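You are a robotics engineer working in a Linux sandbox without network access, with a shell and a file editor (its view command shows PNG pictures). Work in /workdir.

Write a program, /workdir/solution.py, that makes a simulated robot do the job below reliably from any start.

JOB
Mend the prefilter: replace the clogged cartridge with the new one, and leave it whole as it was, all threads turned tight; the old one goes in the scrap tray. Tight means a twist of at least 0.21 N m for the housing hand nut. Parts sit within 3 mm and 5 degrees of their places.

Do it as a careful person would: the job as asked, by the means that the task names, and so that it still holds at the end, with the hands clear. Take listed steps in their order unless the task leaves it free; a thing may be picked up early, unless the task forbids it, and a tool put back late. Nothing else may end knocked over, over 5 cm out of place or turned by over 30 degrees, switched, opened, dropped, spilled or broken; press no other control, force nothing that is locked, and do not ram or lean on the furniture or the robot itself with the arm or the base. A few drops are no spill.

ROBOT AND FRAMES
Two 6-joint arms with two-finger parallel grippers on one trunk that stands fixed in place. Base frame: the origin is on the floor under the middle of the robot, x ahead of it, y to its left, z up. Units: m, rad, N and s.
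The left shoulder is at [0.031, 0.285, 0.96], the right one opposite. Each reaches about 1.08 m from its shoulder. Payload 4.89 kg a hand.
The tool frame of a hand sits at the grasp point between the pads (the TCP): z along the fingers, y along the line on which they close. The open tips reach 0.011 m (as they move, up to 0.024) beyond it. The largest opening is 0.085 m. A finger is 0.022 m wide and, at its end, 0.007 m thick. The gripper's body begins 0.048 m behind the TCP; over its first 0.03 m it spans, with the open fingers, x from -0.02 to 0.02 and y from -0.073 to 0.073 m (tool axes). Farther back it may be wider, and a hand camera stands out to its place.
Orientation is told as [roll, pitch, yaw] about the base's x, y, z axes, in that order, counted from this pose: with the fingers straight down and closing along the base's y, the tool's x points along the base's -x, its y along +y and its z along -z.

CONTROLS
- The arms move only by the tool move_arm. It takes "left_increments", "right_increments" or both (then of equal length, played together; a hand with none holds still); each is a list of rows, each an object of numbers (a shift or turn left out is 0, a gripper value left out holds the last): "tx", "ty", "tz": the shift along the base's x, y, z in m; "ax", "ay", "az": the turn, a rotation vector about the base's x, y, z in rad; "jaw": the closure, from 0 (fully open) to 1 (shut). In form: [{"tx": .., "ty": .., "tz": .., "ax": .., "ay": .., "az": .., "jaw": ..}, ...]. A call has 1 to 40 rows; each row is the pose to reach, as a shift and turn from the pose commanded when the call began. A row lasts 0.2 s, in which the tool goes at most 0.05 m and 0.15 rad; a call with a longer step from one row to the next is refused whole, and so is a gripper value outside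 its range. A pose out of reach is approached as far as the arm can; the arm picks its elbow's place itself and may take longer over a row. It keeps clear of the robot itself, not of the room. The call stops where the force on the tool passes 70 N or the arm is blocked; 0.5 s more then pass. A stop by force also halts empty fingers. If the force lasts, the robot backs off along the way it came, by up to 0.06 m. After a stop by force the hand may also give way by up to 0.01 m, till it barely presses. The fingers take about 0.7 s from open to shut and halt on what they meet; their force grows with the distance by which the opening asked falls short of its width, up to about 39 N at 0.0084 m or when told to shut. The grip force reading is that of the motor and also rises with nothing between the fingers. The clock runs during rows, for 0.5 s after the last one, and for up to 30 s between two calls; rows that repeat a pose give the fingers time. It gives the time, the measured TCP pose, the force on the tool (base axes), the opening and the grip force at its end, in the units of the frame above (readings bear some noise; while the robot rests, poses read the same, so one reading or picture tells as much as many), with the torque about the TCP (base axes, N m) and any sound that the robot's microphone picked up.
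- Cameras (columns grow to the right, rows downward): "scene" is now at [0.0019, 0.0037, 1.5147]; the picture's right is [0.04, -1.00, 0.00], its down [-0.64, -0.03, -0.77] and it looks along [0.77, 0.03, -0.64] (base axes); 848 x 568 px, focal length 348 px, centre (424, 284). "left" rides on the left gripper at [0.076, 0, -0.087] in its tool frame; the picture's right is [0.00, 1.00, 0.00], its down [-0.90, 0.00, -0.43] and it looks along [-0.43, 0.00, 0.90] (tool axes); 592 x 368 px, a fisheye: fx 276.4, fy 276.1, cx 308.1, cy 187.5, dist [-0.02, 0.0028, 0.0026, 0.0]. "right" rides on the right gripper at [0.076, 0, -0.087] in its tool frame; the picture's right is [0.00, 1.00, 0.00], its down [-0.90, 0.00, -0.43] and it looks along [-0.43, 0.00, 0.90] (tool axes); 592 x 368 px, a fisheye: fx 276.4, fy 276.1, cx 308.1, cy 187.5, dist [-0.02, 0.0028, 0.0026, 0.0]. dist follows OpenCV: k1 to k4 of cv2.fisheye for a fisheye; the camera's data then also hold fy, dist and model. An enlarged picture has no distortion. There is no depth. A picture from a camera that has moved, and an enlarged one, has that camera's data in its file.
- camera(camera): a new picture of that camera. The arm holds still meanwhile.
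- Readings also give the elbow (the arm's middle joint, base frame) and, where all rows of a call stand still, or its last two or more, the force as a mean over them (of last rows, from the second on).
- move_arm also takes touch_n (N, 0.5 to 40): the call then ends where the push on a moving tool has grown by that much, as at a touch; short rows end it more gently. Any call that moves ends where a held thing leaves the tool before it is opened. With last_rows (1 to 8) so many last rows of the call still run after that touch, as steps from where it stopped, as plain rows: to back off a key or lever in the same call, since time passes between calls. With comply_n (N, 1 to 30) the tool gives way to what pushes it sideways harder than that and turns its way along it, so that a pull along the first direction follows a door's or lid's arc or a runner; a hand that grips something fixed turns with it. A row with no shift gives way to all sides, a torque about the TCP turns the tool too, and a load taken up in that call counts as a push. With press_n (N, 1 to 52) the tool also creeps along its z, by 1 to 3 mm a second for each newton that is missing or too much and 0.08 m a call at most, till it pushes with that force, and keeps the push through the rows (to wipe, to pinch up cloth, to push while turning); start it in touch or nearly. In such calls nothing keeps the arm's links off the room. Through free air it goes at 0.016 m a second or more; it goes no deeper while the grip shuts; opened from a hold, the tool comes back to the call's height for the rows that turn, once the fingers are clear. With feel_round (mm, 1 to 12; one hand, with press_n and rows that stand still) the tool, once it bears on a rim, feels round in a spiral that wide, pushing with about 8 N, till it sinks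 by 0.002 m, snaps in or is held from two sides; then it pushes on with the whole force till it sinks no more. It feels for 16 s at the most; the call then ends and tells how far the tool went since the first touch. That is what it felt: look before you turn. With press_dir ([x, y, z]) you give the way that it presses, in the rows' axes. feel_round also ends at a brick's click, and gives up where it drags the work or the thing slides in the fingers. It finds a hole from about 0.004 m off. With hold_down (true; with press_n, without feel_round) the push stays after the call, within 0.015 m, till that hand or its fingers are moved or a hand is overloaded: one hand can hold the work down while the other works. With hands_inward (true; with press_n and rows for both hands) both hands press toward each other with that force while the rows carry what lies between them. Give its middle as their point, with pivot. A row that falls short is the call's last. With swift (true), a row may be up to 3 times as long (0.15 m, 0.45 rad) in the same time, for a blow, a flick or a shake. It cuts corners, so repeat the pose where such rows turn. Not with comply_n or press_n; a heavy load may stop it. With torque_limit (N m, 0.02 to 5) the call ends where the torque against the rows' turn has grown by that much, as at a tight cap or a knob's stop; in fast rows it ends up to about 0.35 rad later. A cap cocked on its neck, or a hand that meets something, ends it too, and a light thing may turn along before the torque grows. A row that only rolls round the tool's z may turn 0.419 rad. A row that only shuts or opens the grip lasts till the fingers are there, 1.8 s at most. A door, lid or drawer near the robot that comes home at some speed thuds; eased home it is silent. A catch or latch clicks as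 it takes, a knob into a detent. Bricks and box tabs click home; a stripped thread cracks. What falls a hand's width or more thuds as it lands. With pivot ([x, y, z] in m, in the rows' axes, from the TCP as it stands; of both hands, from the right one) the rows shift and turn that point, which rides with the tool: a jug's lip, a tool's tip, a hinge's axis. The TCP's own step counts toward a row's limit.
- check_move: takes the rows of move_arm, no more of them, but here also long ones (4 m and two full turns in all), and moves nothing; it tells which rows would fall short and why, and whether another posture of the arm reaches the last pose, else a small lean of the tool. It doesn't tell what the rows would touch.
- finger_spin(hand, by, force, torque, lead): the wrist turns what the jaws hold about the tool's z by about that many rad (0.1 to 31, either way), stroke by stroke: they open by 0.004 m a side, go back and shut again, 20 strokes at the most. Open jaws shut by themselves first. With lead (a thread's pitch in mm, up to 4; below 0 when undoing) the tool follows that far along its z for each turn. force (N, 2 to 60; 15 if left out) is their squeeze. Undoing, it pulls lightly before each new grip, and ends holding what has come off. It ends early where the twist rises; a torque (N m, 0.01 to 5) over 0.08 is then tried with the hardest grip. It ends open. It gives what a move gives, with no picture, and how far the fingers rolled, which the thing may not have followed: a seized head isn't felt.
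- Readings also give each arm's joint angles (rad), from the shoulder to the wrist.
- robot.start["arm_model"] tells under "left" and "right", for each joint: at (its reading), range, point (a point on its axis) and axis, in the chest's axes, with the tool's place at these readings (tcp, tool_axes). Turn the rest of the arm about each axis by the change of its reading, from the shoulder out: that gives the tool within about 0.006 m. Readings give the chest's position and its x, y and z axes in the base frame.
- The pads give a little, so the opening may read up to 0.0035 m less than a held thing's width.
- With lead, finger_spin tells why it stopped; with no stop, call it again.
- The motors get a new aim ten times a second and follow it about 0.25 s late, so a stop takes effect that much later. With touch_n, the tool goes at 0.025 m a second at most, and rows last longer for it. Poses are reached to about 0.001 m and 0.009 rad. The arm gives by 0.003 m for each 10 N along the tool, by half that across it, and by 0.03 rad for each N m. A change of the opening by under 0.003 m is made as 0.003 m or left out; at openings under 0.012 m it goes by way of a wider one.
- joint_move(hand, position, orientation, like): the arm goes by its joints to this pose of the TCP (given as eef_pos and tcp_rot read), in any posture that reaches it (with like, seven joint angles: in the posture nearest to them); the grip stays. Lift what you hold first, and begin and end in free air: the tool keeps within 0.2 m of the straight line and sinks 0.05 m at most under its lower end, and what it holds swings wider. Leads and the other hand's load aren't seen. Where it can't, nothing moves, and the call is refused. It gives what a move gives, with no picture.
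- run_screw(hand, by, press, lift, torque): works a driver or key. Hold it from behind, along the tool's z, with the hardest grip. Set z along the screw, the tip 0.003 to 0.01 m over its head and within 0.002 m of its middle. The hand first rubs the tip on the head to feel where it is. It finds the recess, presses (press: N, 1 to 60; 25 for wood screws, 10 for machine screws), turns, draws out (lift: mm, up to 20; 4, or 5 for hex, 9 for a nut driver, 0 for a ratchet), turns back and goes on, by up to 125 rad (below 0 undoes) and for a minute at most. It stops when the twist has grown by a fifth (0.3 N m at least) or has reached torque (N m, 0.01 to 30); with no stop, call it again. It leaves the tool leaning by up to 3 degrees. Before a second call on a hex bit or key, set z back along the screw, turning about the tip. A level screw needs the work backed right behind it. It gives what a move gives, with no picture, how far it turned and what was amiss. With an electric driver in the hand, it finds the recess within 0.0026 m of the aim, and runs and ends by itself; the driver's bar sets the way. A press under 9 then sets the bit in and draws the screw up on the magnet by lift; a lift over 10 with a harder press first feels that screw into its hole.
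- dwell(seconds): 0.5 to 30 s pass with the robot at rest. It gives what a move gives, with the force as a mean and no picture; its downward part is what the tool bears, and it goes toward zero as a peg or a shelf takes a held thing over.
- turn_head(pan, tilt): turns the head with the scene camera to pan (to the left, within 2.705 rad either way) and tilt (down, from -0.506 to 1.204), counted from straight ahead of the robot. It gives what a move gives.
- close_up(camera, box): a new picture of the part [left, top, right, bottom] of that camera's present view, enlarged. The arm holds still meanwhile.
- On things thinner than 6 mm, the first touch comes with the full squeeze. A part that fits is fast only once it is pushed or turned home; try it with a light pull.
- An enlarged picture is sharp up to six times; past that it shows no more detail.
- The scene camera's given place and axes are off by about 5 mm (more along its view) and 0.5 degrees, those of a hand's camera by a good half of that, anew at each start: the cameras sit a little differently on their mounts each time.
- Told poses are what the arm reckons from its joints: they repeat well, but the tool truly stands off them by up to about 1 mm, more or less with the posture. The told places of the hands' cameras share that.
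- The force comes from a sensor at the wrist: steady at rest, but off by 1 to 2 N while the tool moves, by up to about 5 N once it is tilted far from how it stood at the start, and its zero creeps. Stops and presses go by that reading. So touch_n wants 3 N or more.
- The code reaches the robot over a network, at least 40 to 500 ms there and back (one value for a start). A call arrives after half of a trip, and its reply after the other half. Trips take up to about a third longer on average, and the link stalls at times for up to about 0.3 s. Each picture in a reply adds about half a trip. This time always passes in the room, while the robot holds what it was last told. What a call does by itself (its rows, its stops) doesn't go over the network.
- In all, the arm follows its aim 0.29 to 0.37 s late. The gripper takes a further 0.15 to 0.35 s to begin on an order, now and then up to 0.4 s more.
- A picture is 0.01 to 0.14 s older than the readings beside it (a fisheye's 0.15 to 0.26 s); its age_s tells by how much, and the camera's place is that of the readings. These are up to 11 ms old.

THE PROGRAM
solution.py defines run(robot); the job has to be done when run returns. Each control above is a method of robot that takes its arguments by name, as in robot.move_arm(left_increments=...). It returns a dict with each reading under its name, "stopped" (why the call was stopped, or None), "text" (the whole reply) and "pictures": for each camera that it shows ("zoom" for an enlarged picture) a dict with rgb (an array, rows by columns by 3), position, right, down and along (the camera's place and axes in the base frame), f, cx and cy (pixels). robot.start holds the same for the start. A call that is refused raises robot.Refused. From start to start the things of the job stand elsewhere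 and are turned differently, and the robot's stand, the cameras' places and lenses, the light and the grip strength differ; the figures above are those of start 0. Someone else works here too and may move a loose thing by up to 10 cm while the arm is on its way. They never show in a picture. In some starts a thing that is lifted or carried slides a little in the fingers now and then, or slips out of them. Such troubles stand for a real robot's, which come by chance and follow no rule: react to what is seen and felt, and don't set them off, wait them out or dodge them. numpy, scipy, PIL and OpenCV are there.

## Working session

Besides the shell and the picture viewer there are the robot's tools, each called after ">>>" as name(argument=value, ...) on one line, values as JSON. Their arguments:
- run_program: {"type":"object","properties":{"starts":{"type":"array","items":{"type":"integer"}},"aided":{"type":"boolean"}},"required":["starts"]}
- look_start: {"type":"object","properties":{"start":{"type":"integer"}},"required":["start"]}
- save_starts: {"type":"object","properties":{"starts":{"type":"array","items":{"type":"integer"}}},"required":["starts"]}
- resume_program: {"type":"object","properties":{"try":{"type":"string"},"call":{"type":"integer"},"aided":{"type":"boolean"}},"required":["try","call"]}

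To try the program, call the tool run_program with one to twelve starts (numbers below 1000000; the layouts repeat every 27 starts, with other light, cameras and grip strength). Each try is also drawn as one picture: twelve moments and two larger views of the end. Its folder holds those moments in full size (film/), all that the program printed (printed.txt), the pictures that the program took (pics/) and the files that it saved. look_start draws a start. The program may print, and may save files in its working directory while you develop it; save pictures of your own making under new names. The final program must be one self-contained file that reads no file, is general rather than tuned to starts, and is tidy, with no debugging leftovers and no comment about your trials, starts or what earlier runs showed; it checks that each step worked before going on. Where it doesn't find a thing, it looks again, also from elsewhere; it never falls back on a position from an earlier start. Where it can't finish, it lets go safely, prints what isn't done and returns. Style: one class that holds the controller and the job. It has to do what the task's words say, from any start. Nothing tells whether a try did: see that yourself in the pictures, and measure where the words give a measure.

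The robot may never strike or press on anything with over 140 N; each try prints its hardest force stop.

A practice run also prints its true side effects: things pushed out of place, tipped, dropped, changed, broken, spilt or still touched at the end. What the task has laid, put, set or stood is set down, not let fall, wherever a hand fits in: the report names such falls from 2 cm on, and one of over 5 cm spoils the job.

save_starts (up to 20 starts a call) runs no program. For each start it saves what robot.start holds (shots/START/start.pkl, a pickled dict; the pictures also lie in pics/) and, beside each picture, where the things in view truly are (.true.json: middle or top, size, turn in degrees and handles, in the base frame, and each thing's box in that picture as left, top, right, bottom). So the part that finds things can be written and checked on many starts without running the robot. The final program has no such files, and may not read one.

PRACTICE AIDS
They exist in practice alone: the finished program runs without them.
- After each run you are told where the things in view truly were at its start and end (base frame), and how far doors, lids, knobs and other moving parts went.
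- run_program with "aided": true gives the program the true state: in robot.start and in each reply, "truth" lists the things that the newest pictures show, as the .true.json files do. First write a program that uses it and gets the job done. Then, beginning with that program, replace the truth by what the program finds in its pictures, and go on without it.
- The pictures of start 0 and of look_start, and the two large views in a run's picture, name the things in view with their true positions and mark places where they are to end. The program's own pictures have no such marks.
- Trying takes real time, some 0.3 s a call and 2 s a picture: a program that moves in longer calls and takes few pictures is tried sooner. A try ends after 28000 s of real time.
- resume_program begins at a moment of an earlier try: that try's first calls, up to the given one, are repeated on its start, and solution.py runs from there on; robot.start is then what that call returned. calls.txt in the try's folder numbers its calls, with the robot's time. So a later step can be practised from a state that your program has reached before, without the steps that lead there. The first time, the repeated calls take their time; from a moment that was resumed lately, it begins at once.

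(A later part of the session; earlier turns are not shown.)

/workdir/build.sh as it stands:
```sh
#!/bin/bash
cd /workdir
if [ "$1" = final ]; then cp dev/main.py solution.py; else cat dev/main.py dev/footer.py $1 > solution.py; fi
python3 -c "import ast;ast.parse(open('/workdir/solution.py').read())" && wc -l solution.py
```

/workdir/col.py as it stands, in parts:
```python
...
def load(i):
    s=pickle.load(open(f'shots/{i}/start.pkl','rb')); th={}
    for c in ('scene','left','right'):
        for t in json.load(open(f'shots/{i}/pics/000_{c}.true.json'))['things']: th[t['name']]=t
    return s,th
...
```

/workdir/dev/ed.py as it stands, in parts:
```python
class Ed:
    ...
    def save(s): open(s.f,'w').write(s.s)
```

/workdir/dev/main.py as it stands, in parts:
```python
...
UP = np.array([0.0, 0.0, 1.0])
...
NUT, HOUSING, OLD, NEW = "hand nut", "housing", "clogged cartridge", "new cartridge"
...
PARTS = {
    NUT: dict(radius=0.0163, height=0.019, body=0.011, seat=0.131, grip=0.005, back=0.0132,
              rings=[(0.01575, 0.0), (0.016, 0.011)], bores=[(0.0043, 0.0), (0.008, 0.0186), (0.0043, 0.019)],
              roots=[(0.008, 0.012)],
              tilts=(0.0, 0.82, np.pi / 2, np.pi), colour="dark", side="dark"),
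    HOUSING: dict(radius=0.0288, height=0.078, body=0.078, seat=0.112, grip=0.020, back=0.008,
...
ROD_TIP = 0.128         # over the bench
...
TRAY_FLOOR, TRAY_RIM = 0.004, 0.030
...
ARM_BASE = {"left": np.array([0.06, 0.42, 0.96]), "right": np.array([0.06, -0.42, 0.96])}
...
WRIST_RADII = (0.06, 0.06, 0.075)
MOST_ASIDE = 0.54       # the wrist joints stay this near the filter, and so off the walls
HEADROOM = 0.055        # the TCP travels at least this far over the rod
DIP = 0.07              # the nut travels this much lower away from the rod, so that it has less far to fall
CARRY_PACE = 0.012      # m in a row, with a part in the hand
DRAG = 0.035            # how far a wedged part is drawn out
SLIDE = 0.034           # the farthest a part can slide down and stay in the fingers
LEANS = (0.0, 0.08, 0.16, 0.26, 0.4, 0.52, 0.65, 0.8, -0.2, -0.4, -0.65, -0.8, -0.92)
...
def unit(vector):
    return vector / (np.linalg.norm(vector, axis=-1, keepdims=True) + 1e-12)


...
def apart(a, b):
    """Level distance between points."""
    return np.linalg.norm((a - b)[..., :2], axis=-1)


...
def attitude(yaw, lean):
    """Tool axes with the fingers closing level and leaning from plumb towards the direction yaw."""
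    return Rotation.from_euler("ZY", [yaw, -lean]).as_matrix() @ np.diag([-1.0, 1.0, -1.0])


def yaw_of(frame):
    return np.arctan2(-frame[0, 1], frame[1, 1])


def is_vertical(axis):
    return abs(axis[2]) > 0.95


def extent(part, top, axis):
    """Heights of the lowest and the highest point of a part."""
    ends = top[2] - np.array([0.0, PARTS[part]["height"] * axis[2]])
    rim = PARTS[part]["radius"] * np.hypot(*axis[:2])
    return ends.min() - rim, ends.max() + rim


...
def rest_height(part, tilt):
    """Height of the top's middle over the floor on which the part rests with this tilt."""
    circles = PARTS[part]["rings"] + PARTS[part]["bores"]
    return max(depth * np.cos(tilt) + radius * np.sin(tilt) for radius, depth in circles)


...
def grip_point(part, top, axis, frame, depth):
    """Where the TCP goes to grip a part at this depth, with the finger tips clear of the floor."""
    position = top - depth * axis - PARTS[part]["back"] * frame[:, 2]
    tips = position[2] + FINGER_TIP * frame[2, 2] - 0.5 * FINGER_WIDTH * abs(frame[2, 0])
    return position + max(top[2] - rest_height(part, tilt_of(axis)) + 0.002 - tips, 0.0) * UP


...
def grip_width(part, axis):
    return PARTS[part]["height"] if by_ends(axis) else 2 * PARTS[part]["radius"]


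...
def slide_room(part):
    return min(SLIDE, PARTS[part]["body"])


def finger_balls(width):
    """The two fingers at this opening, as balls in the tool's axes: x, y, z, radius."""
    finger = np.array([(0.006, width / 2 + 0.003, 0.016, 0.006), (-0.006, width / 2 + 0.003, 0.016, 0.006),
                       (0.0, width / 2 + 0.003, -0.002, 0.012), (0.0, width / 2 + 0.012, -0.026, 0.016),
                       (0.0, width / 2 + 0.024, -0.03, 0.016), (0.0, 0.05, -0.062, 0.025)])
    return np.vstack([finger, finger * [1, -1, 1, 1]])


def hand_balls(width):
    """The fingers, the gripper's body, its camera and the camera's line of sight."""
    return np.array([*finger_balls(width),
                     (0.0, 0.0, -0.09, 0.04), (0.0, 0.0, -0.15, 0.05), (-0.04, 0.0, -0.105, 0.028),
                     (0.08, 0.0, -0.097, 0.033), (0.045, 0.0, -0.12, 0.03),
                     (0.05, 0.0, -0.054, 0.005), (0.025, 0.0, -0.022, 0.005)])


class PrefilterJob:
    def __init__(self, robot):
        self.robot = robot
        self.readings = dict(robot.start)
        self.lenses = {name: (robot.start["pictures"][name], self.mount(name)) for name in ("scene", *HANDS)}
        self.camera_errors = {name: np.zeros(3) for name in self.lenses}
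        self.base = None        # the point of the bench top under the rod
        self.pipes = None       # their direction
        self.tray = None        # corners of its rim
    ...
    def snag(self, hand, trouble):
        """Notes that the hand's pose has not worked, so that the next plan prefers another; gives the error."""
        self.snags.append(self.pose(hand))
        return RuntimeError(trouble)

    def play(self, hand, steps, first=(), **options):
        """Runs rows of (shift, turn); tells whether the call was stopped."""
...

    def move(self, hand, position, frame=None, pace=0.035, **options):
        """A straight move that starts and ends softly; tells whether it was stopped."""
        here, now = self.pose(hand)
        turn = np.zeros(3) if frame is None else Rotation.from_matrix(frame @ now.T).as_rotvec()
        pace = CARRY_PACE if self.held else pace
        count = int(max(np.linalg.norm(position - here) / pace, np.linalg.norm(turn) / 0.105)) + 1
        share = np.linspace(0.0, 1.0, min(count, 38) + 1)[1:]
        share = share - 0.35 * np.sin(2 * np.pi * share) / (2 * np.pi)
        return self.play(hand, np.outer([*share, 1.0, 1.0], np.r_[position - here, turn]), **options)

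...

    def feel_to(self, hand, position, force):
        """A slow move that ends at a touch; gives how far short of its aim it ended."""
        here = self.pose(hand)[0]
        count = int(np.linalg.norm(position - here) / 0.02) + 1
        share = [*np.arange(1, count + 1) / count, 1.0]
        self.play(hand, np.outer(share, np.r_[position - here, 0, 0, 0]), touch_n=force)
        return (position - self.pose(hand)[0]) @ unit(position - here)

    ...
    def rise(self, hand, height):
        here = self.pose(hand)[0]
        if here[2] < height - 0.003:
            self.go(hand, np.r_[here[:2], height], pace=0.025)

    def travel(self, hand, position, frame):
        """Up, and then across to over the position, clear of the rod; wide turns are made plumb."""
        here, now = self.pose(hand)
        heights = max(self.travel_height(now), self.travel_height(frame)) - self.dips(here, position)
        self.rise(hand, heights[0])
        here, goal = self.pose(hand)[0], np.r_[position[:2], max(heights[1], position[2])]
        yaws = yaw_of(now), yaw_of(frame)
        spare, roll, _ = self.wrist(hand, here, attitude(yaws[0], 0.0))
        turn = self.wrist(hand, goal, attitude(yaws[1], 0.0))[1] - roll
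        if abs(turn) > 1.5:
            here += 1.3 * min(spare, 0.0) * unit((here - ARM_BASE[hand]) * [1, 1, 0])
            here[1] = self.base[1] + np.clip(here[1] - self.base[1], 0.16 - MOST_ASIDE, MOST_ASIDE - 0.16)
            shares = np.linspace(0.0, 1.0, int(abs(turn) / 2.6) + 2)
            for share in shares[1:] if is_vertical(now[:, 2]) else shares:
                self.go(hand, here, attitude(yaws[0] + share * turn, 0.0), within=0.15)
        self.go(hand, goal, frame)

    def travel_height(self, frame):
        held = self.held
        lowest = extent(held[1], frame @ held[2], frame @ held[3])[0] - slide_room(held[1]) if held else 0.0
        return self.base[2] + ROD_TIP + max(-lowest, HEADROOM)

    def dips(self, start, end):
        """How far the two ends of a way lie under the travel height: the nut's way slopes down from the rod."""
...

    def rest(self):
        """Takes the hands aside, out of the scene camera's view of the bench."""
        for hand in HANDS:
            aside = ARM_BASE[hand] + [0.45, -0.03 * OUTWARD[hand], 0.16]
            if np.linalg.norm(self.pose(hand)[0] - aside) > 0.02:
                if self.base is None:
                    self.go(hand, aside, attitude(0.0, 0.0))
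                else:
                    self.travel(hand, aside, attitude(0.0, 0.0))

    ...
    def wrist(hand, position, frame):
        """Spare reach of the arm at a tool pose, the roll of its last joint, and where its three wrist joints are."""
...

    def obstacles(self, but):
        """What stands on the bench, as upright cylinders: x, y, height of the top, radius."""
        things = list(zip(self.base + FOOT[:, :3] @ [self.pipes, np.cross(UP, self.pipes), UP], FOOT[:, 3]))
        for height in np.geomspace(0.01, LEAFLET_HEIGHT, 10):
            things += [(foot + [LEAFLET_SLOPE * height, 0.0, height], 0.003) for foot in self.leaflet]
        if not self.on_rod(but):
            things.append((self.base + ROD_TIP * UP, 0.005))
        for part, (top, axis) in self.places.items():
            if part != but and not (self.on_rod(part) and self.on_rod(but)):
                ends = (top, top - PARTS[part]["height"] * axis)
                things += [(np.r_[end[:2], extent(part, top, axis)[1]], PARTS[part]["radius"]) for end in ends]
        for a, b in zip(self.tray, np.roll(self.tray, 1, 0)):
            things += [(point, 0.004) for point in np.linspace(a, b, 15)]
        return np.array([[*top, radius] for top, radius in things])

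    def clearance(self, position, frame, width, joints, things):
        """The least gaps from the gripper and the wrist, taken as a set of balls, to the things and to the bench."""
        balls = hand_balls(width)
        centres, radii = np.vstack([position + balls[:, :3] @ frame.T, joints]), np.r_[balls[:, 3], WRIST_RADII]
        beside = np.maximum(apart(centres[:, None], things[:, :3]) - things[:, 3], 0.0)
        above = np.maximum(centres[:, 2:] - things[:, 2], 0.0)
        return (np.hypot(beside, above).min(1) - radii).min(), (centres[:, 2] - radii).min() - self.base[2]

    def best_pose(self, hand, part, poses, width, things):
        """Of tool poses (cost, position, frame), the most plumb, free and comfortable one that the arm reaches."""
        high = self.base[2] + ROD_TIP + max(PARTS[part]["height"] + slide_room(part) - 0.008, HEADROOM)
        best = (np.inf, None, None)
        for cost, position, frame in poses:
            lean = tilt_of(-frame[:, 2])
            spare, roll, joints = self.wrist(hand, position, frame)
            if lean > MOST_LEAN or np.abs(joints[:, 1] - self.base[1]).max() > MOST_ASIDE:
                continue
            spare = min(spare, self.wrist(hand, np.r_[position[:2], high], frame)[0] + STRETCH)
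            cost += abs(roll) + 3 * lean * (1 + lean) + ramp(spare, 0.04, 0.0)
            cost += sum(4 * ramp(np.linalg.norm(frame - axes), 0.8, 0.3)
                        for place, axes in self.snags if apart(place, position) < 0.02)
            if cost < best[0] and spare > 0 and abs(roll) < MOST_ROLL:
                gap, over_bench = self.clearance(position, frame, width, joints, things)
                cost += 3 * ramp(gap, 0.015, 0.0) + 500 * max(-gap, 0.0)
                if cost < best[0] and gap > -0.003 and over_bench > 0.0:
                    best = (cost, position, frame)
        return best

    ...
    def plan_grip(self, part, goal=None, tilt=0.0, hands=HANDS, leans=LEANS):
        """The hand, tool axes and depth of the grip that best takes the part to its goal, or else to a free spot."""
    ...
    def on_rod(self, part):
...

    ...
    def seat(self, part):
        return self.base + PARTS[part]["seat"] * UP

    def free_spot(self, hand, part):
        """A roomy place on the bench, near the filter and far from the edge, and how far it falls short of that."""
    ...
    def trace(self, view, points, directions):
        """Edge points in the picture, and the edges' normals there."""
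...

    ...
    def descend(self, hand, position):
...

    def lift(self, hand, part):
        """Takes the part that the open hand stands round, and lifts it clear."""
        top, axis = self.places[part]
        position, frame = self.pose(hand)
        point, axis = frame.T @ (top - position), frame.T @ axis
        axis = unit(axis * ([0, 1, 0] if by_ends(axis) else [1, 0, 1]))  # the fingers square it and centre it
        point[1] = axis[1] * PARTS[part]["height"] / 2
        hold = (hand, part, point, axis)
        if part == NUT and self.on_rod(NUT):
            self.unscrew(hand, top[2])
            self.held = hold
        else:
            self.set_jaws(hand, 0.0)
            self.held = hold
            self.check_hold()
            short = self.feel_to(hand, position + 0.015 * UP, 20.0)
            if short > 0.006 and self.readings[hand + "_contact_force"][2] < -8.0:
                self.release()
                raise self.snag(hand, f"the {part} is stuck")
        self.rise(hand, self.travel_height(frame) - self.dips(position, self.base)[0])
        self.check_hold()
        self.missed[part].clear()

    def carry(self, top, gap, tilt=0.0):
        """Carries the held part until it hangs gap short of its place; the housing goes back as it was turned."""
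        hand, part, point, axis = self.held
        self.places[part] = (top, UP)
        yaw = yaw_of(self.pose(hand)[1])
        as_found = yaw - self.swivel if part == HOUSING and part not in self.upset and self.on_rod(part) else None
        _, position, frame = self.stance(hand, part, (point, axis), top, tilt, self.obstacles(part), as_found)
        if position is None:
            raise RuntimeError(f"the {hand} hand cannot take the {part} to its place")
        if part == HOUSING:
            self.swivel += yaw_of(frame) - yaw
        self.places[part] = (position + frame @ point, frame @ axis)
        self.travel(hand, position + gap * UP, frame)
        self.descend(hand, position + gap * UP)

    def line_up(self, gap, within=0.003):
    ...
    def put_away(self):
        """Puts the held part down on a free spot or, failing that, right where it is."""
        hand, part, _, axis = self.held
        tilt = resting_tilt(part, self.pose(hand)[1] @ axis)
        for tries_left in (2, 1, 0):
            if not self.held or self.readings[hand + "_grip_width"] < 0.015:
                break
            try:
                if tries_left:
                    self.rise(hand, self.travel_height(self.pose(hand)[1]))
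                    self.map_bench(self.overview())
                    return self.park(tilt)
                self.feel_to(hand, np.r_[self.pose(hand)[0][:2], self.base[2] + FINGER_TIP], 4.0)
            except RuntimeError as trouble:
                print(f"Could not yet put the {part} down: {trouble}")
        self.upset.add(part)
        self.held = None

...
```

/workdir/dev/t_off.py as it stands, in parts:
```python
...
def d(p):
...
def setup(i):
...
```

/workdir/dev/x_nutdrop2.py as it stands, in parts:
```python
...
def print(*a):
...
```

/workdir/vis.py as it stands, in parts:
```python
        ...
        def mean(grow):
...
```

```bash
cd /workdir && grep -h "DROP th" runs/04[678]*/printed.txt | sed -E 's/^#[0-9]+ DROP //; s/\.0//g' | sort -k2,2n | awk '{printf "%s | ", $0; if (NR%2==0) print ""}' | cut -c1-170; python3 - <<'E'
import json,glob,numpy as np
R=[]
for f in sorted(glob.glob('/workdir/shots/*/**/*scene*.true.json',recursive=True))[:60]:
    T=json.load(open(f)); T=T if isinstance(T,list) else T.get('things',T)
    R.append({t['name']:t['centre'] for t in T})
print(len(R), {k for r in R for k in r})
E
cat dev/t_seq.py
```

```text
th -12 r 18 side 1 x0 0.85 -> ([-13, 298, 20], 90) | th -7 r 26 side 1 x0 0.85 -> ([-2, 26, 120], 0) | 
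th -7 r 46 side -1 x0 0.85 -> None | th -4 r 66 side -1 x0 0.80 -> ([-6, -117, 16], 90) | 
th -3 r 82 side 1 x0 0.85 -> ([34, 96, 16], 90) | th 7 r 67 side -1 x0 0.85 -> ([-26, -191, 15], 90) | 
th 8 r 50 side 1 x0 0.85 -> ([102, 145, 16], 90) | th 11 r 22 side -1 x0 0.85 -> None | 
th 11 r 28 side -1 x0 0.85 -> None | th 24 r 23 side -1 x0 0.80 -> ([10, -22, 124], 47) | 
th 25 r 82 side -1 x0 0.85 -> ([33, -75, 9], 0) | th 26 r 88 side -1 x0 0.80 -> ([106, 38, 9], 0) | 
th 29 r 9 side 1 x0 0.85 -> ([62, 251, 12], 47) | th 32 r 78 side 1 x0 0.85 -> ([41, 66, 10], 0) | 
th 34 r 52 side 1 x0 0.85 -> ([94, 137, 11], 180) | th 43 r 65 side -1 x0 0.80 -> ([98, -129, 10], 180) | 
th 45 r 12 side -1 x0 0.75 -> ([-7, -162, 10], 180) | th 45 r 38 side -1 x0 0.80 -> ([107, -275, 10], 0) | 
th 46 r 72 side -1 x0 0.80 -> ([101, -66, 12], 47) | th 47 r 40 side -1 x0 0.85 -> ([13, -262, 9], 0) | 
th 79 r 50 side -1 x0 0.80 -> ([52, -98, 13], 47) | th 82 r 33 side 1 x0 0.80 -> ([127, -46, 10], 180) | 
th 83 r 27 side 1 x0 0.85 -> ([61, -0, 13], 46) | th 83 r 54 side -1 x0 0.80 -> None | 
th 85 r 30 side 1 x0 0.85 -> ([25, 151, 10], 0) | th 92 r 40 side 1 x0 0.85 -> ([22, 98, 10], 180) | 
th 95 r 24 side -1 x0 0.85 -> ([23, 2, 121], 0) | th 98 r 57 side -1 x0 0.80 -> ([55, 3, 9], 0) | 
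th 99 r 50 side -1 x0 0.80 -> ([87, 180, 12], 47) | th 100 r 32 side -1 x0 0.85 -> ([90, -99, 10], 180) | 
th 102 r 32 side -1 x0 0.85 -> ([88, -12, 9], 0) | th 102 r 63 side -1 x0 0.80 -> None | 
import sys; sys.path[:0]=['/workdir/dev','/workdir']
from t_off import *
def go(i):
    j,o,c=setup(i); out=[i]
    for part,leans in ((NUT,[0.]),(HOUSING,LEANS)):
        p=j.plan_grip(part,leans=leans); out.append(d(p))
        spot=j.free_spot(p[0],part)[0]; j.places[part]=(spot+rest_height(part,0)*UP,UP)
        # shrink room round the parked part
        pts,room,inl=j.bench; j.bench=(pts,np.minimum(room,np.maximum(apart(pts,spot)-PARTS[part]['radius'],0)),inl)
        out.append(np.round(spot-j.base,2)[:2].tolist())
    fl=j.tray.mean(0)+(TRAY_FLOOR-TRAY_RIM)*UP+rest_height(OLD,0)*UP
    out.append(d(j.plan_grip(OLD,fl))); j.places[OLD]=(fl,UP)
    for part,leans in ((NEW,LEANS),(HOUSING,LEANS),(NUT,[0.])):
        out.append(d(j.plan_grip(part,j.seat(part),leans=leans))); j.places[part]=(j.seat(part),UP)
    return out
for i in range(int(sys.argv[1]),27,2): print(*go(i),flush=True)Traceback (most recent call last):
  File "<stdin>", line 5, in <module>
KeyError: 'centre'
```

```bash
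cd /workdir && cat dev/t_off.py; cat dev/t_fuzz.py | head -70
```

```text
import sys; sys.path[:0]=['/workdir/dev','/workdir']
from main import *
from col import load
import time,main; main.GOOD_FIT=0.25
class Fake:
    def __init__(s,st): s.start=st
    def camera(s,camera): return dict(pictures={camera:s.start['pictures'][camera]})
    def close_up(s,camera,box):
        v=s.start['pictures'][camera]; l,t,r,b=box; k=min(848/(r-l),568/(b-t))
        im=cv2.resize(v['rgb'][t:b,l:r],None,fx=k,fy=k,interpolation=cv2.INTER_CUBIC)
        return dict(pictures={'zoom':dict(v,rgb=im,f=v['f']*k,cx=(v['cx']-l)*k,cy=(v['cy']-t)*k)})
def d(p):
    if not p: return None
    h,f=p[:2]; return h[0],round(float(np.arctan2(-f[0,1],f[1,1])),2),round(float(np.arcsin(f[2,0]*-1)),2)
def setup(i):
    s,th=load(i); j=PrefilterJob(Fake(s))
    H=np.array(th['filter housing']['centre']); H[2]=.852
    o=j.spot_filter()
    j.base=H-.112*UP
    j.places={p:(j.seat(p),UP) for p in (OLD,HOUSING,NUT)}
    v=j.overview(); j.map_bench(v); j.find_tray(v); c=j.search_bench('scene',v,NEW)
    C=np.array(th['new cartridge']['centre']); C[2]=.804
    j.places[NEW]=(C,UP)
    return j,o is not None and np.round((o-H)*1e3),c and np.round((c[0]-C)*1e3)
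if __name__=='__main__':
  for i in range(0,27,int(sys.argv[1])):
    j,o,c=setup(i); t0=time.time()
    p=j.plan_grip(NUT,leans=[0.]); q=j.plan_grip(HOUSING)
    print(i,o,c,'nut',d(p),np.round(j.free_spot(p[0],NUT)-j.base,2)[:2],'hous',d(q),np.round(j.free_spot(q[0],HOUSING)-j.base,2)[:2],'old',d(j.plan_grip(OLD,j.tray.mean(0)+.04*UP)),'new',d(j.plan_grip(NEW,j.seat(NEW))),round(time.time()-t0,1))
"""whole program against a dummy robot that shows useless pictures from some call on"""
import sys,pickle,glob,numpy as np,traceback,warnings
warnings.simplefilter('error')
sys.path.insert(0,'dev')
import main as M
start=pickle.load(open(sorted(glob.glob('shots/*/start.pkl'))[0],'rb'))
rng=np.random.default_rng(0)
def pic(kind,cam):
    v=dict(start['pictures'][cam]); sh=v['rgb'].shape
    v['rgb']={'black':np.zeros(sh,np.uint8),'white':np.full(sh,255,np.uint8),'noise':rng.integers(0,255,sh).astype(np.uint8),
              'green':np.broadcast_to(np.array([120,170,145],np.uint8),sh).copy(),'blue':np.broadcast_to(np.array([40,70,160],np.uint8),sh).copy(),
              'red':np.broadcast_to(np.array([190,40,40],np.uint8),sh).copy(),'real':v['rgb']}[kind]
    return v
for kind in ('black','white','noise','green','red','blue'):
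    class R:
        Refused=type('Refused',(Exception,),{})
        def camera(s,camera): return {'pictures':{camera:pic(s.kind,camera)}}
        def close_up(s,camera,box): return {'pictures':{'zoom':pic(s.kind,camera)}}
    r=R(); r.start=start; r.kind='real'
    J=M.PrefilterJob(r); J.base=np.array([0.85,-0.01,0.74]); v=J.overview(); J.map_bench(v); J.find_tray(v); r.kind=kind
    tests=dict(tray=lambda:J.find_tray(J.overview()),
      rod=lambda:J.search_rod('scene',None,M.NUT), bench=lambda:[J.search_bench(c,J.look(c),p) for p in (M.NUT,M.NEW,M.HOUSING) for c in('scene','left')] if kind not in('blue',) else 0,
      cup=lambda:J.inspect('scene',M.NUT,J.base+0.019*M.UP,M.UP,(0.02,0.02,0))[2], spot=lambda:J.spot_filter(), map=lambda:J.map_bench(J.overview()), free=lambda:J.free_spot('left',M.NUT)[1])
    for n,t in tests.items():
        try: o=t(); print(kind,n,'ok',str(o)[:50].replace('\n',''),flush=True)
        except RuntimeError as e: print(kind,n,'RuntimeError',e)
        except Exception as e: print(kind,n,'CRASH',type(e).__name__,str(e)[:100],traceback.extract_tb(e.__traceback__)[-1].name)
```

```bash
cd /workdir && python3 - <<'E'
s=open('dev/main.py').read()
def rep(a,b):
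    global s
    assert s.count(a)==1,a
    s=s.replace(a,b)
def between(a,b,new):
    global s
    i=s.index(a); j=s.index(b,i)
    s=s[:i]+new+s[j:]
rep('''HEADROOM = 0.055        # the TCP travels at least this far over the rod
DIP = 0.07              # the nut travels this much lower away from the rod, so that it has less far to fall
''','''HEADROOM = 0.055        # the TCP of an empty hand travels this far over the rod
BERTH = 0.015           # a carried part keeps this far from the bench and from the things beside its way
CLIMB = 2.0             # the slope of its way over a thing
GATE = np.array([0.065, 0.12, 0.0])  # behind and beside the rod: the way to it, well back from the bench's edge
''')
between('def hand_balls(width):','class PrefilterJob','''def hand_balls(position, frame, width, joints):
    """Centres and radii of balls round the fingers, the gripper's body, its camera, the line of sight and the wrist."""
    balls = np.array([*finger_balls(width),
                      (0.0, 0.0, -0.09, 0.04), (0.0, 0.0, -0.15, 0.05), (-0.04, 0.0, -0.105, 0.028),
                      (0.08, 0.0, -0.097, 0.033), (0.045, 0.0, -0.12, 0.03),
                      (0.05, 0.0, -0.054, 0.005), (0.025, 0.0, -0.022, 0.005)])
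    return np.vstack([position + balls[:, :3] @ frame.T, joints]), np.r_[balls[:, 3], WRIST_RADII]


''')
between('    def move(self, hand','    def feel_to(','''    def follow(self, hand, way, pace):
        """Follows a line of (shift, turn) points through free air, starting and ending softly."""
        way = np.vstack([np.zeros(6), way])
        lengths = np.linalg.norm(np.diff(way, axis=0, prepend=0.0).reshape(-1, 2, 3), axis=2)
        times = np.cumsum((lengths / [CARRY_PACE if self.held else pace, 0.105]).max(1))
        share = np.linspace(0.0, 1.0, int(times[-1]) + 2)
        share = np.r_[share - 0.35 * np.sin(2 * np.pi * share) / (2 * np.pi), 1.0, 1.0]
        rows = np.transpose([np.interp(share * times[-1], times, column) for column in way.T])
        for done in range(0, len(rows) - 1, 40):
            if self.play(hand, rows[done + 1:done + 41] - rows[done]):
                raise self.snag(hand, f"the {hand} arm was stopped: {self.readings['stopped']}")

    def go(self, hand, position, frame=None, pace=0.035, within=0.012):
        """A straight move that has to arrive; corrects until it is within the tolerance."""
        for _ in range(3):
            here, now = self.pose(hand)
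            turn = np.zeros(3) if frame is None else Rotation.from_matrix(frame @ now.T).as_rotvec()
            self.follow(hand, np.r_[position - here, turn], pace)
            miss = np.linalg.norm(self.pose(hand)[0] - position)
            if miss < within:
                return
        if miss > max(within, 0.003):
            raise self.snag(hand, f"the {hand} arm falls {miss * 1000:.0f} mm short")

''')
between('    def travel(self, hand','    def rest(self)','''    def travel(self, hand, position, frame):
        """Takes the empty hand up, and then across to over the position, clear of the rod."""
        height = self.base[2] + ROD_TIP + HEADROOM
        self.rise(hand, height)
        for pose in self.wide_turn(hand, position, frame):
            self.go(hand, *pose, within=0.15)
        self.go(hand, np.r_[position[:2], max(height, position[2])], frame)

    def skim(self, hand, position, frame):
        """Takes the held part across to over the position, no higher than need be, so that it has not far to fall."""
        here, now = self.pose(hand)
        middle = self.waypoint(hand, here, position, frame)
        points = np.vstack([np.linspace(here, middle, 50), np.linspace(middle, position, 50)])
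        turns = np.linspace(np.zeros(3), Rotation.from_matrix(frame @ now.T).as_rotvec(), len(points))
        things = self.obstacles(self.held[1], passing=True)
        frames = Rotation.from_rotvec(turns).as_matrix() @ now
        heights = [self.least_height(point, axes, things) for point, axes in zip(points, frames)]
        heights[0], heights[-1] = max(heights[0], here[2]), max(heights[-1], position[2])
        heights = (heights - CLIMB * apart(points[:, None], points)).max(1)
        points[:, 2] = np.minimum(np.maximum.accumulate(heights), np.maximum.accumulate(heights[::-1])[::-1])
        self.follow(hand, np.c_[points - here, turns], CARRY_PACE)

''')
rep('''    def obstacles(self, but):
        """What stands on the bench, as upright cylinders: x, y, height of the top, radius."""
''','''    def within_reach(self, hand, point, frame):
        """The point, or one nearer the arm if the tool could not pass over it."""
        spare = self.wrist(hand, np.r_[point[:2], self.base[2] + ROD_TIP + HEADROOM], frame)[0]
        return point + 1.3 * min(spare, 0.0) * unit((point - ARM_BASE[hand]) * [1, 1, 0])

    def wide_turn(self, hand, position, frame):
        """The plumb poses by which the tool first turns, if it has far to turn to this pose."""
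        here, now = self.pose(hand)
        start, end = attitude(yaw_of(now), 0.0), attitude(yaw_of(frame), 0.0)
        turn = self.wrist(hand, position, end)[1] - self.wrist(hand, here, start)[1]
        if abs(turn) < 1.5:
            return []
        here = self.within_reach(hand, here, start)
        here[1] = self.base[1] + np.clip(here[1] - self.base[1], 0.16 - MOST_ASIDE, MOST_ASIDE - 0.16)
        shares = np.linspace(0.0, 1.0, int(abs(turn) / 2.6) + 2)[int(is_vertical(now[:, 2])):]
        return [(here, attitude(yaw_of(now) + share * turn, 0.0)) for share in shares]

    def waypoint(self, hand, start, end, frame):
        """The middle of a part's way; a way to or from the rod leads through the gate, not over the filter's front."""
        near, far = sorted([(start - self.base)[:2], (end - self.base)[:2]], key=np.linalg.norm)
        if np.linalg.norm(near) < 0.02 < np.linalg.norm(far) and unit(far)[0] < unit(GATE)[0]:
            return self.within_reach(hand, self.base + np.copysign(GATE, [1.0, far[1], 1.0]), frame)
        return (start + end) / 2

    def obstacles(self, but, passing=False):
        """What a hand with this part has to keep off, as upright cylinders: x, y, height of the top, radius."""
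        passing = passing or not self.on_rod(but)
''')
rep('''        if not self.on_rod(but):
            things.append''','''        if passing:
            things.append''')
rep('''if part != but and not (self.on_rod(part) and self.on_rod(but)):''','''if part != but and (passing or not self.on_rod(part)):''')
rep('''        balls = hand_balls(width)
        centres, radii = np.vstack([position + balls[:, :3] @ frame.T, joints]), np.r_[balls[:, 3], WRIST_RADII]
''','''        centres, radii = hand_balls(position, frame, width, joints)
''')
rep('''    def best_pose(self''','''    def least_height(self, position, frame, things):
        """How low the TCP may pass here with the held part, which has to clear the things even if it slides."""
        hand, part, point, axis = self.held
        centres, radii = hand_balls(position, frame, grip_width(part, axis), self.wrist(hand, position, frame)[2])
        top, axis = position + frame @ point, frame @ axis
        bottoms = np.r_[centres[:, 2] - radii, [extent(part, top, axis)[0]] * 3]
        centres = np.vstack([centres, top - np.outer([0.0, 0.5, 1.0], PARTS[part]["height"] * axis)])
        radii = np.r_[radii, [PARTS[part]["radius"]] * 3]
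        under = apart(centres[:, None], things[:, :3]) < radii[:, None] + things[:, 3] + BERTH
        limits = np.where(under, things[:, 2] + max(slide_room(part), BERTH), self.base[2] + BERTH)
        return position[2] + (limits.max(1) - bottoms).max()

    def best_pose(self''')
rep('''            short = self.feel_to(hand, position + 0.015 * UP, 20.0)''','''            short = self.feel_to(hand, position + BERTH * UP, 20.0)''')
rep('''        self.rise(hand, self.travel_height(frame) - self.dips(position, self.base)[0])
''','''        self.rise(hand, self.least_height(position, frame, self.obstacles(part, passing=True)))
''')
rep('''        self.travel(hand, position + gap * UP, frame)
        self.descend(hand, position + gap * UP)
''','''        for pose in (*self.wide_turn(hand, position, frame), (position + gap * UP, frame)):
            self.skim(hand, *pose)
        self.descend(hand, position + gap * UP)
''')
rep('''                    self.rise(hand, self.travel_height(self.pose(hand)[1]))
''','')
open('dev/main.py','w').write(s)
E
awk 'length>120' dev/main.py; grep -n "self.move(\|travel_height\|dips\|DIP" dev/main.py
cat > dev/t_skim.py <<'E'
import sys; sys.path[:0]=['/workdir/dev','/workdir']
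from t_off import *
from PIL import Image, ImageDraw
def fake(j,trace):
    def move_arm(**a):
        h='left' if 'left_increments' in a else 'right'; rows=a[h+'_increments']; assert 1<=len(rows)<=40
        p,f=j.pose(h); prev=np.zeros(6)
        for r in rows:
            v=np.array([r.get(k,0) for k in ('tx','ty','tz','ax','ay','az')])
            assert np.linalg.norm((v-prev)[:3])<=0.05 and np.linalg.norm((v-prev)[3:])<=0.15,(v-prev); prev=v
            q,g=p+v[:3],Rotation.from_rotvec(v[3:]).as_matrix()@f
            if j.held:
                _,part,pt,ax=j.held
                trace.append((part,*(q+g@pt-j.base)[:2],extent(part,q+g@pt,g@ax)[0]-j.base[2],j.wrist(h,q,g)[0],j.clearance(q,g,grip_width(part,ax),j.wrist(h,q,g)[2],j.obstacles(part,True))[0]))
        return {h+'_eef_pos':q,h+'_tcp_rot':Rotation.from_matrix(g@attitude(0,0).T).as_euler('xyz'),'stopped':None}
    j.robot.move_arm=move_arm
def take(j,part,plan):
    h,f,depth=plan; top,ax=j.places[part]; p=grip_point(part,top,ax,f,depth)
    j.readings[h+'_eef_pos']=p; j.readings[h+'_tcp_rot']=Rotation.from_matrix(f@attitude(0,0).T).as_euler('xyz')
    j.held=(h,part,f.T@(top-p),f.T@ax)
    j.rise(h,j.least_height(p,f,j.obstacles(part,True)))
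def go(i):
    j,o,c=setup(i); T=[]; fake(j,T); W=[]
    def done():
        W.append(list(T)); T.clear(); j.held=None
    new=j.places[NEW][0]-j.base; spots={}
    for part,leans in ((NUT,[0.]),(HOUSING,LEANS)):
        p=j.plan_grip(part,leans=leans); take(j,part,p)
        spot=j.free_spot(p[0],part)[0]; j.carry(spot+rest_height(part,0)*UP,SLIDE); done(); spots[part]=spot-j.base
        pts,room,inl=j.bench; j.bench=(pts,np.minimum(room,np.maximum(apart(pts,spot)-PARTS[part]['radius'],0)),inl)
    fl=j.tray.mean(0)+(TRAY_FLOOR-TRAY_RIM)*UP+rest_height(OLD,0)*UP
    take(j,OLD,j.plan_grip(OLD,fl)); j.carry(fl,SLIDE); done()
    for part,leans in ((NEW,LEANS),(HOUSING,LEANS),(NUT,[0.])):
        take(j,part,j.plan_grip(part,j.seat(part),leans=leans)); top=j.seat(part)
        j.carry(top,j.base[2]+ROD_TIP+0.002+PARTS[part]['height']-top[2]+slide_room(part)); done()
    print(i,*['%d rows h%.0f sp%.0f gap%.0f |'%(len(w),1e3*np.mean([t[3] for t in w if np.hypot(*t[1:3])>0.005]),1e3*min(t[4] for t in w),1e3*min(t[5] for t in w if np.hypot(*t[1:3])>0.005)) for w in W],flush=True)
    im=Image.new('RGB',(500,200),'white'); D=ImageDraw.Draw(im); P=lambda p:(250-p[1]*560,100-p[0]*560)
    def circ(p,r,**k): x,y=P(p); D.ellipse([x-r*560,y-r*560,x+r*560,y+r*560],**k)
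    for t in j.obstacles(None):
        if t[2]<0.86: circ(t[:3]-j.base,t[3],fill=(200,200,200))
    circ(new,.0216,outline='black'); circ(spots[NUT],.016,fill='black'); circ(spots[HOUSING],.029,fill=(90,120,255))
    for w in W:
        for t in w: k=min(t[3]/0.16,1); circ(t[1:3],0.003,fill=(int(255*k),int(200*(1-k)),0))
    D.text((2,2),str(i),fill='black'); im.save('/tmp/skim%d.png'%i)
for i in range(int(sys.argv[1]),27,int(sys.argv[2])): go(i)
E
(timeout 560 python3 dev/t_skim.py 0 2 > /tmp/s0.txt 2>&1 &) ; timeout 560 python3 dev/t_skim.py 1 2 > /tmp/s1.txt 2>&1; sleep 15; cut -c1-200 /tmp/s0.txt /tmp/s1.txt | head -40
```

```text
0 35 rows h86 sp5 gap19 | 52 rows h90 sp9 gap44 | 42 rows h87 sp4 gap34 | 30 rows h71 sp13 gap34 | 44 rows h73 sp9 gap41 | 35 rows h60 sp5 gap20 |
2 44 rows h70 sp32 gap20 | 44 rows h88 sp17 gap41 | 40 rows h88 sp42 gap33 | 32 rows h69 sp11 gap34 | 36 rows h81 sp17 gap42 | 44 rows h74 sp28 gap19 |
4 26 rows h85 sp113 gap19 | 48 rows h95 sp94 gap42 | 46 rows h85 sp40 gap33 | 33 rows h75 sp99 gap33 | 40 rows h69 sp94 gap41 | 25 rows h76 sp113 gap18 |
6 25 rows h87 sp85 gap19 | 40 rows h86 sp73 gap38 | 42 rows h86 sp67 gap34 | 42 rows h75 sp76 gap32 | 32 rows h78 sp72 gap38 | 25 rows h77 sp86 gap20 |
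8 26 rows h86 sp60 gap20 | 45 rows h85 sp43 gap40 | 45 rows h86 sp47 gap33 | 29 rows h76 sp27 gap34 | 37 rows h78 sp43 gap37 | 26 rows h77 sp60 gap20 |
10 26 rows h84 sp85 gap19 | 43 rows h84 sp68 gap42 | 46 rows h85 sp14 gap39 | 38 rows h74 sp73 gap33 | 35 rows h77 sp68 gap42 | 26 rows h73 sp87 gap19 |
12 26 rows h85 sp68 gap20 | 49 rows h99 sp51 gap40 | 40 rows h89 sp22 gap35 | 32 rows h80 sp55 gap27 | 41 rows h67 sp51 gap41 | 25 rows h76 sp68 gap18 |
14 25 rows h87 sp87 gap19 | 42 rows h85 sp68 gap42 | 41 rows h88 sp14 gap39 | 39 rows h67 sp73 gap31 | 34 rows h78 sp68 gap42 | 25 rows h77 sp87 gap19 |
16 25 rows h86 sp68 gap19 | 48 rows h77 sp51 gap40 | 43 rows h87 sp22 gap34 | 36 rows h71 sp55 gap34 | 40 rows h68 sp51 gap41 | 25 rows h76 sp68 gap18 |
18 30 rows h78 sp23 gap20 | 53 rows h74 sp28 gap42 | 39 rows h89 sp2 gap34 | 40 rows h70 sp11 gap32 | 45 rows h64 sp27 gap42 | 30 rows h67 sp23 gap20 |
20 37 rows h83 sp20 gap18 | 52 rows h78 sp28 gap41 | 43 rows h87 sp2 gap34 | 32 rows h69 sp11 gap33 | 44 rows h73 sp28 gap41 | 37 rows h59 sp24 gap19 |
22 27 rows h82 sp113 gap19 | 41 rows h85 sp93 gap30 | 45 rows h86 sp40 gap33 | 28 rows h77 sp50 gap27 | 33 rows h77 sp94 gap41 | 27 rows h71 sp113 gap20 |
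24 34 rows h85 sp48 gap20 | 50 rows h88 sp31 gap43 | 45 rows h86 sp26 gap33 | 30 rows h72 sp35 gap33 | 42 rows h74 sp31 gap41 | 34 rows h61 sp48 gap20 |
1 27 rows h82 sp48 gap19 | 47 rows h79 sp31 gap39 | 47 rows h85 sp26 gap34 | 25 rows h86 sp22 gap29 | 39 rows h71 sp31 gap40 | 27 rows h72 sp48 gap20 |
3 29 rows h79 sp23 gap20 | 45 rows h83 sp28 gap38 | 44 rows h86 sp2 gap34 | 40 rows h77 sp11 gap33 | 37 rows h75 sp28 gap38 | 29 rows h68 sp23 gap20 |
5 25 rows h91 sp31 gap20 | 51 rows h119 sp9 gap47 | 47 rows h85 sp21 gap34 | 38 rows h75 sp21 gap26 | 43 rows h111 sp8 gap36 | 25 rows h80 sp31 gap19 |
7 35 rows h85 sp113 gap19 | 46 rows h88 sp94 gap42 | 44 rows h87 sp40 gap34 | 30 rows h72 sp99 gap33 | 38 rows h64 sp94 gap39 | 35 rows h61 sp113 gap19 |
9 40 rows h71 sp16 gap18 | 56 rows h80 sp20 gap42 | 41 rows h88 sp25 gap34 | 35 rows h65 sp11 gap30 | 48 rows h76 sp20 gap40 | 40 rows h65 sp16 gap19 |
11 42 rows h69 sp61 gap20 | 57 rows h80 sp43 gap41 | 41 rows h88 sp47 gap33 | 29 rows h78 sp27 gap35 | 49 rows h74 sp43 gap41 | 42 rows h61 sp61 gap18 |
13 29 rows h80 sp34 gap20 | 45 rows h88 sp17 gap41 | 46 rows h85 sp21 gap34 | 26 rows h85 sp28 gap25 | 36 rows h83 sp17 gap30 | 28 rows h70 sp34 gap20 |
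15 34 rows h74 sp48 gap19 | 50 rows h80 sp31 gap41 | 36 rows h91 sp26 gap34 | 35 rows h66 sp35 gap29 | 42 rows h74 sp31 gap41 | 34 rows h62 sp48 gap19 |
17 46 rows h69 sp16 gap20 | 34 rows h96 sp15 gap33 | 41 rows h88 sp25 gap34 | 26 rows h79 sp37 gap34 | 26 rows h86 sp15 gap33 | 45 rows h73 sp16 gap19 |
19 37 rows h71 sp87 gap19 | 52 rows h78 sp68 gap42 | 46 rows h84 sp15 gap40 | 32 rows h67 sp73 gap33 | 44 rows h73 sp68 gap42 | 37 rows h59 sp87 gap19 |
21 30 rows h79 sp16 gap20 | 57 rows h82 sp20 gap40 | 48 rows h84 sp25 gap34 | 38 rows h67 sp11 gap34 | 49 rows h76 sp20 gap41 | 30 rows h70 sp16 gap18 |
23 35 rows h72 sp23 gap20 | 52 rows h79 sp28 gap41 | 45 rows h86 sp2 gap34 | 36 rows h63 sp11 gap29 | 44 rows h73 sp28 gap41 | 35 rows h60 sp23 gap19 |
25 30 rows h79 sp16 gap20 | 47 rows h85 sp20 gap37 | 47 rows h84 sp25 gap34 | 31 rows h72 sp20 gap34 | 39 rows h78 sp20 gap38 | 29 rows h69 sp16 gap20 |
```

```bash
cd /workdir && python3 - <<'E'
from PIL import Image
ks=[0,1,2,3,4,5,6,8,9,10,12,13,17,21,25]
o=Image.new('RGB',(1500,1000))
for n,k in enumerate(ks): o.paste(Image.open('/tmp/skim%d.png'%k),(500*(n%3),200*(n//3)))
o.save('v/skim.png')
E
```

```text
(no output)
```

View /workdir/v/skim.png

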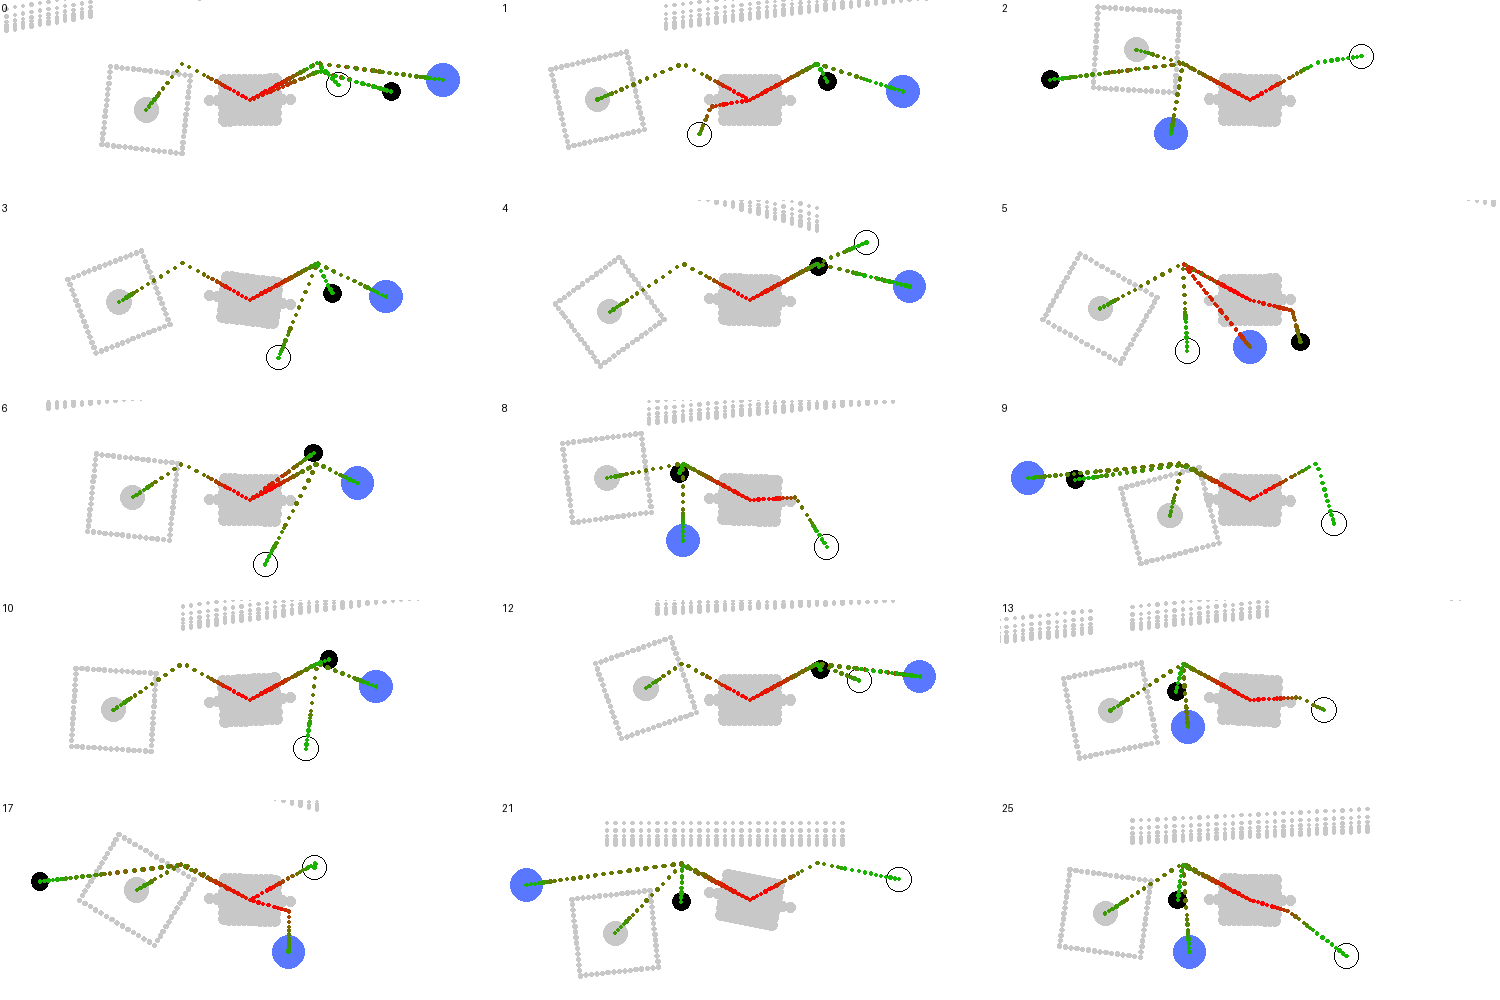

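```bash
cd /workdir && python3 - <<'E'
s=open('dev/main.py').read()
def rep(a,b):
    global s
    assert s.count(a)==1,a
    s=s.replace(a,b)
rep('''if np.linalg.norm(near) < 0.02 < np.linalg.norm(far) and unit(far)[0] < unit(GATE)[0]:''','''if np.linalg.norm(near) < 0.02 and np.linalg.norm(far) > 0.105 and unit(far)[0] < unit(GATE)[0]:''')
open('dev/main.py','w').write(s)
E
awk 'length>120' dev/main.py; python3 - <<'E'
import sys; sys.argv=['x','99','1']; sys.path[:0]=['/workdir/dev','/workdir']
exec(open('/workdir/dev/t_skim.py').read())
j,o,c=setup(3); T=[]; fake(j,T)
n=[0]; m=j.robot.move_arm
def mv(**a):
    n[0]+=1; print(len(list(a.values())[0]),end=' '); return m(**a)
j.robot.move_arm=mv
j.rest(); print(j.pose('left')[0]); j.travel('right',j.base+[0.1,-0.2,0],attitude(2.9,-0.4)); print(j.pose('right')[0]); j.go('right',*j.pose('right')); j.rest(); print(j.pose('right'))
E
./build.sh
```

```text
7 8 [0.51 0.39 1.12]
15 15 17 [ 0.95  -0.26   0.923]
3 6 15 15 16 (array([ 0.51, -0.39,  1.12]), array([[-1.00000000e+00, -5.45477449e-17,  0.00000000e+00],
       [-5.45477449e-17,  1.00000000e+00,  0.00000000e+00],
       [ 0.00000000e+00,  0.00000000e+00, -1.00000000e+00]]))
1352 solution.py
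```

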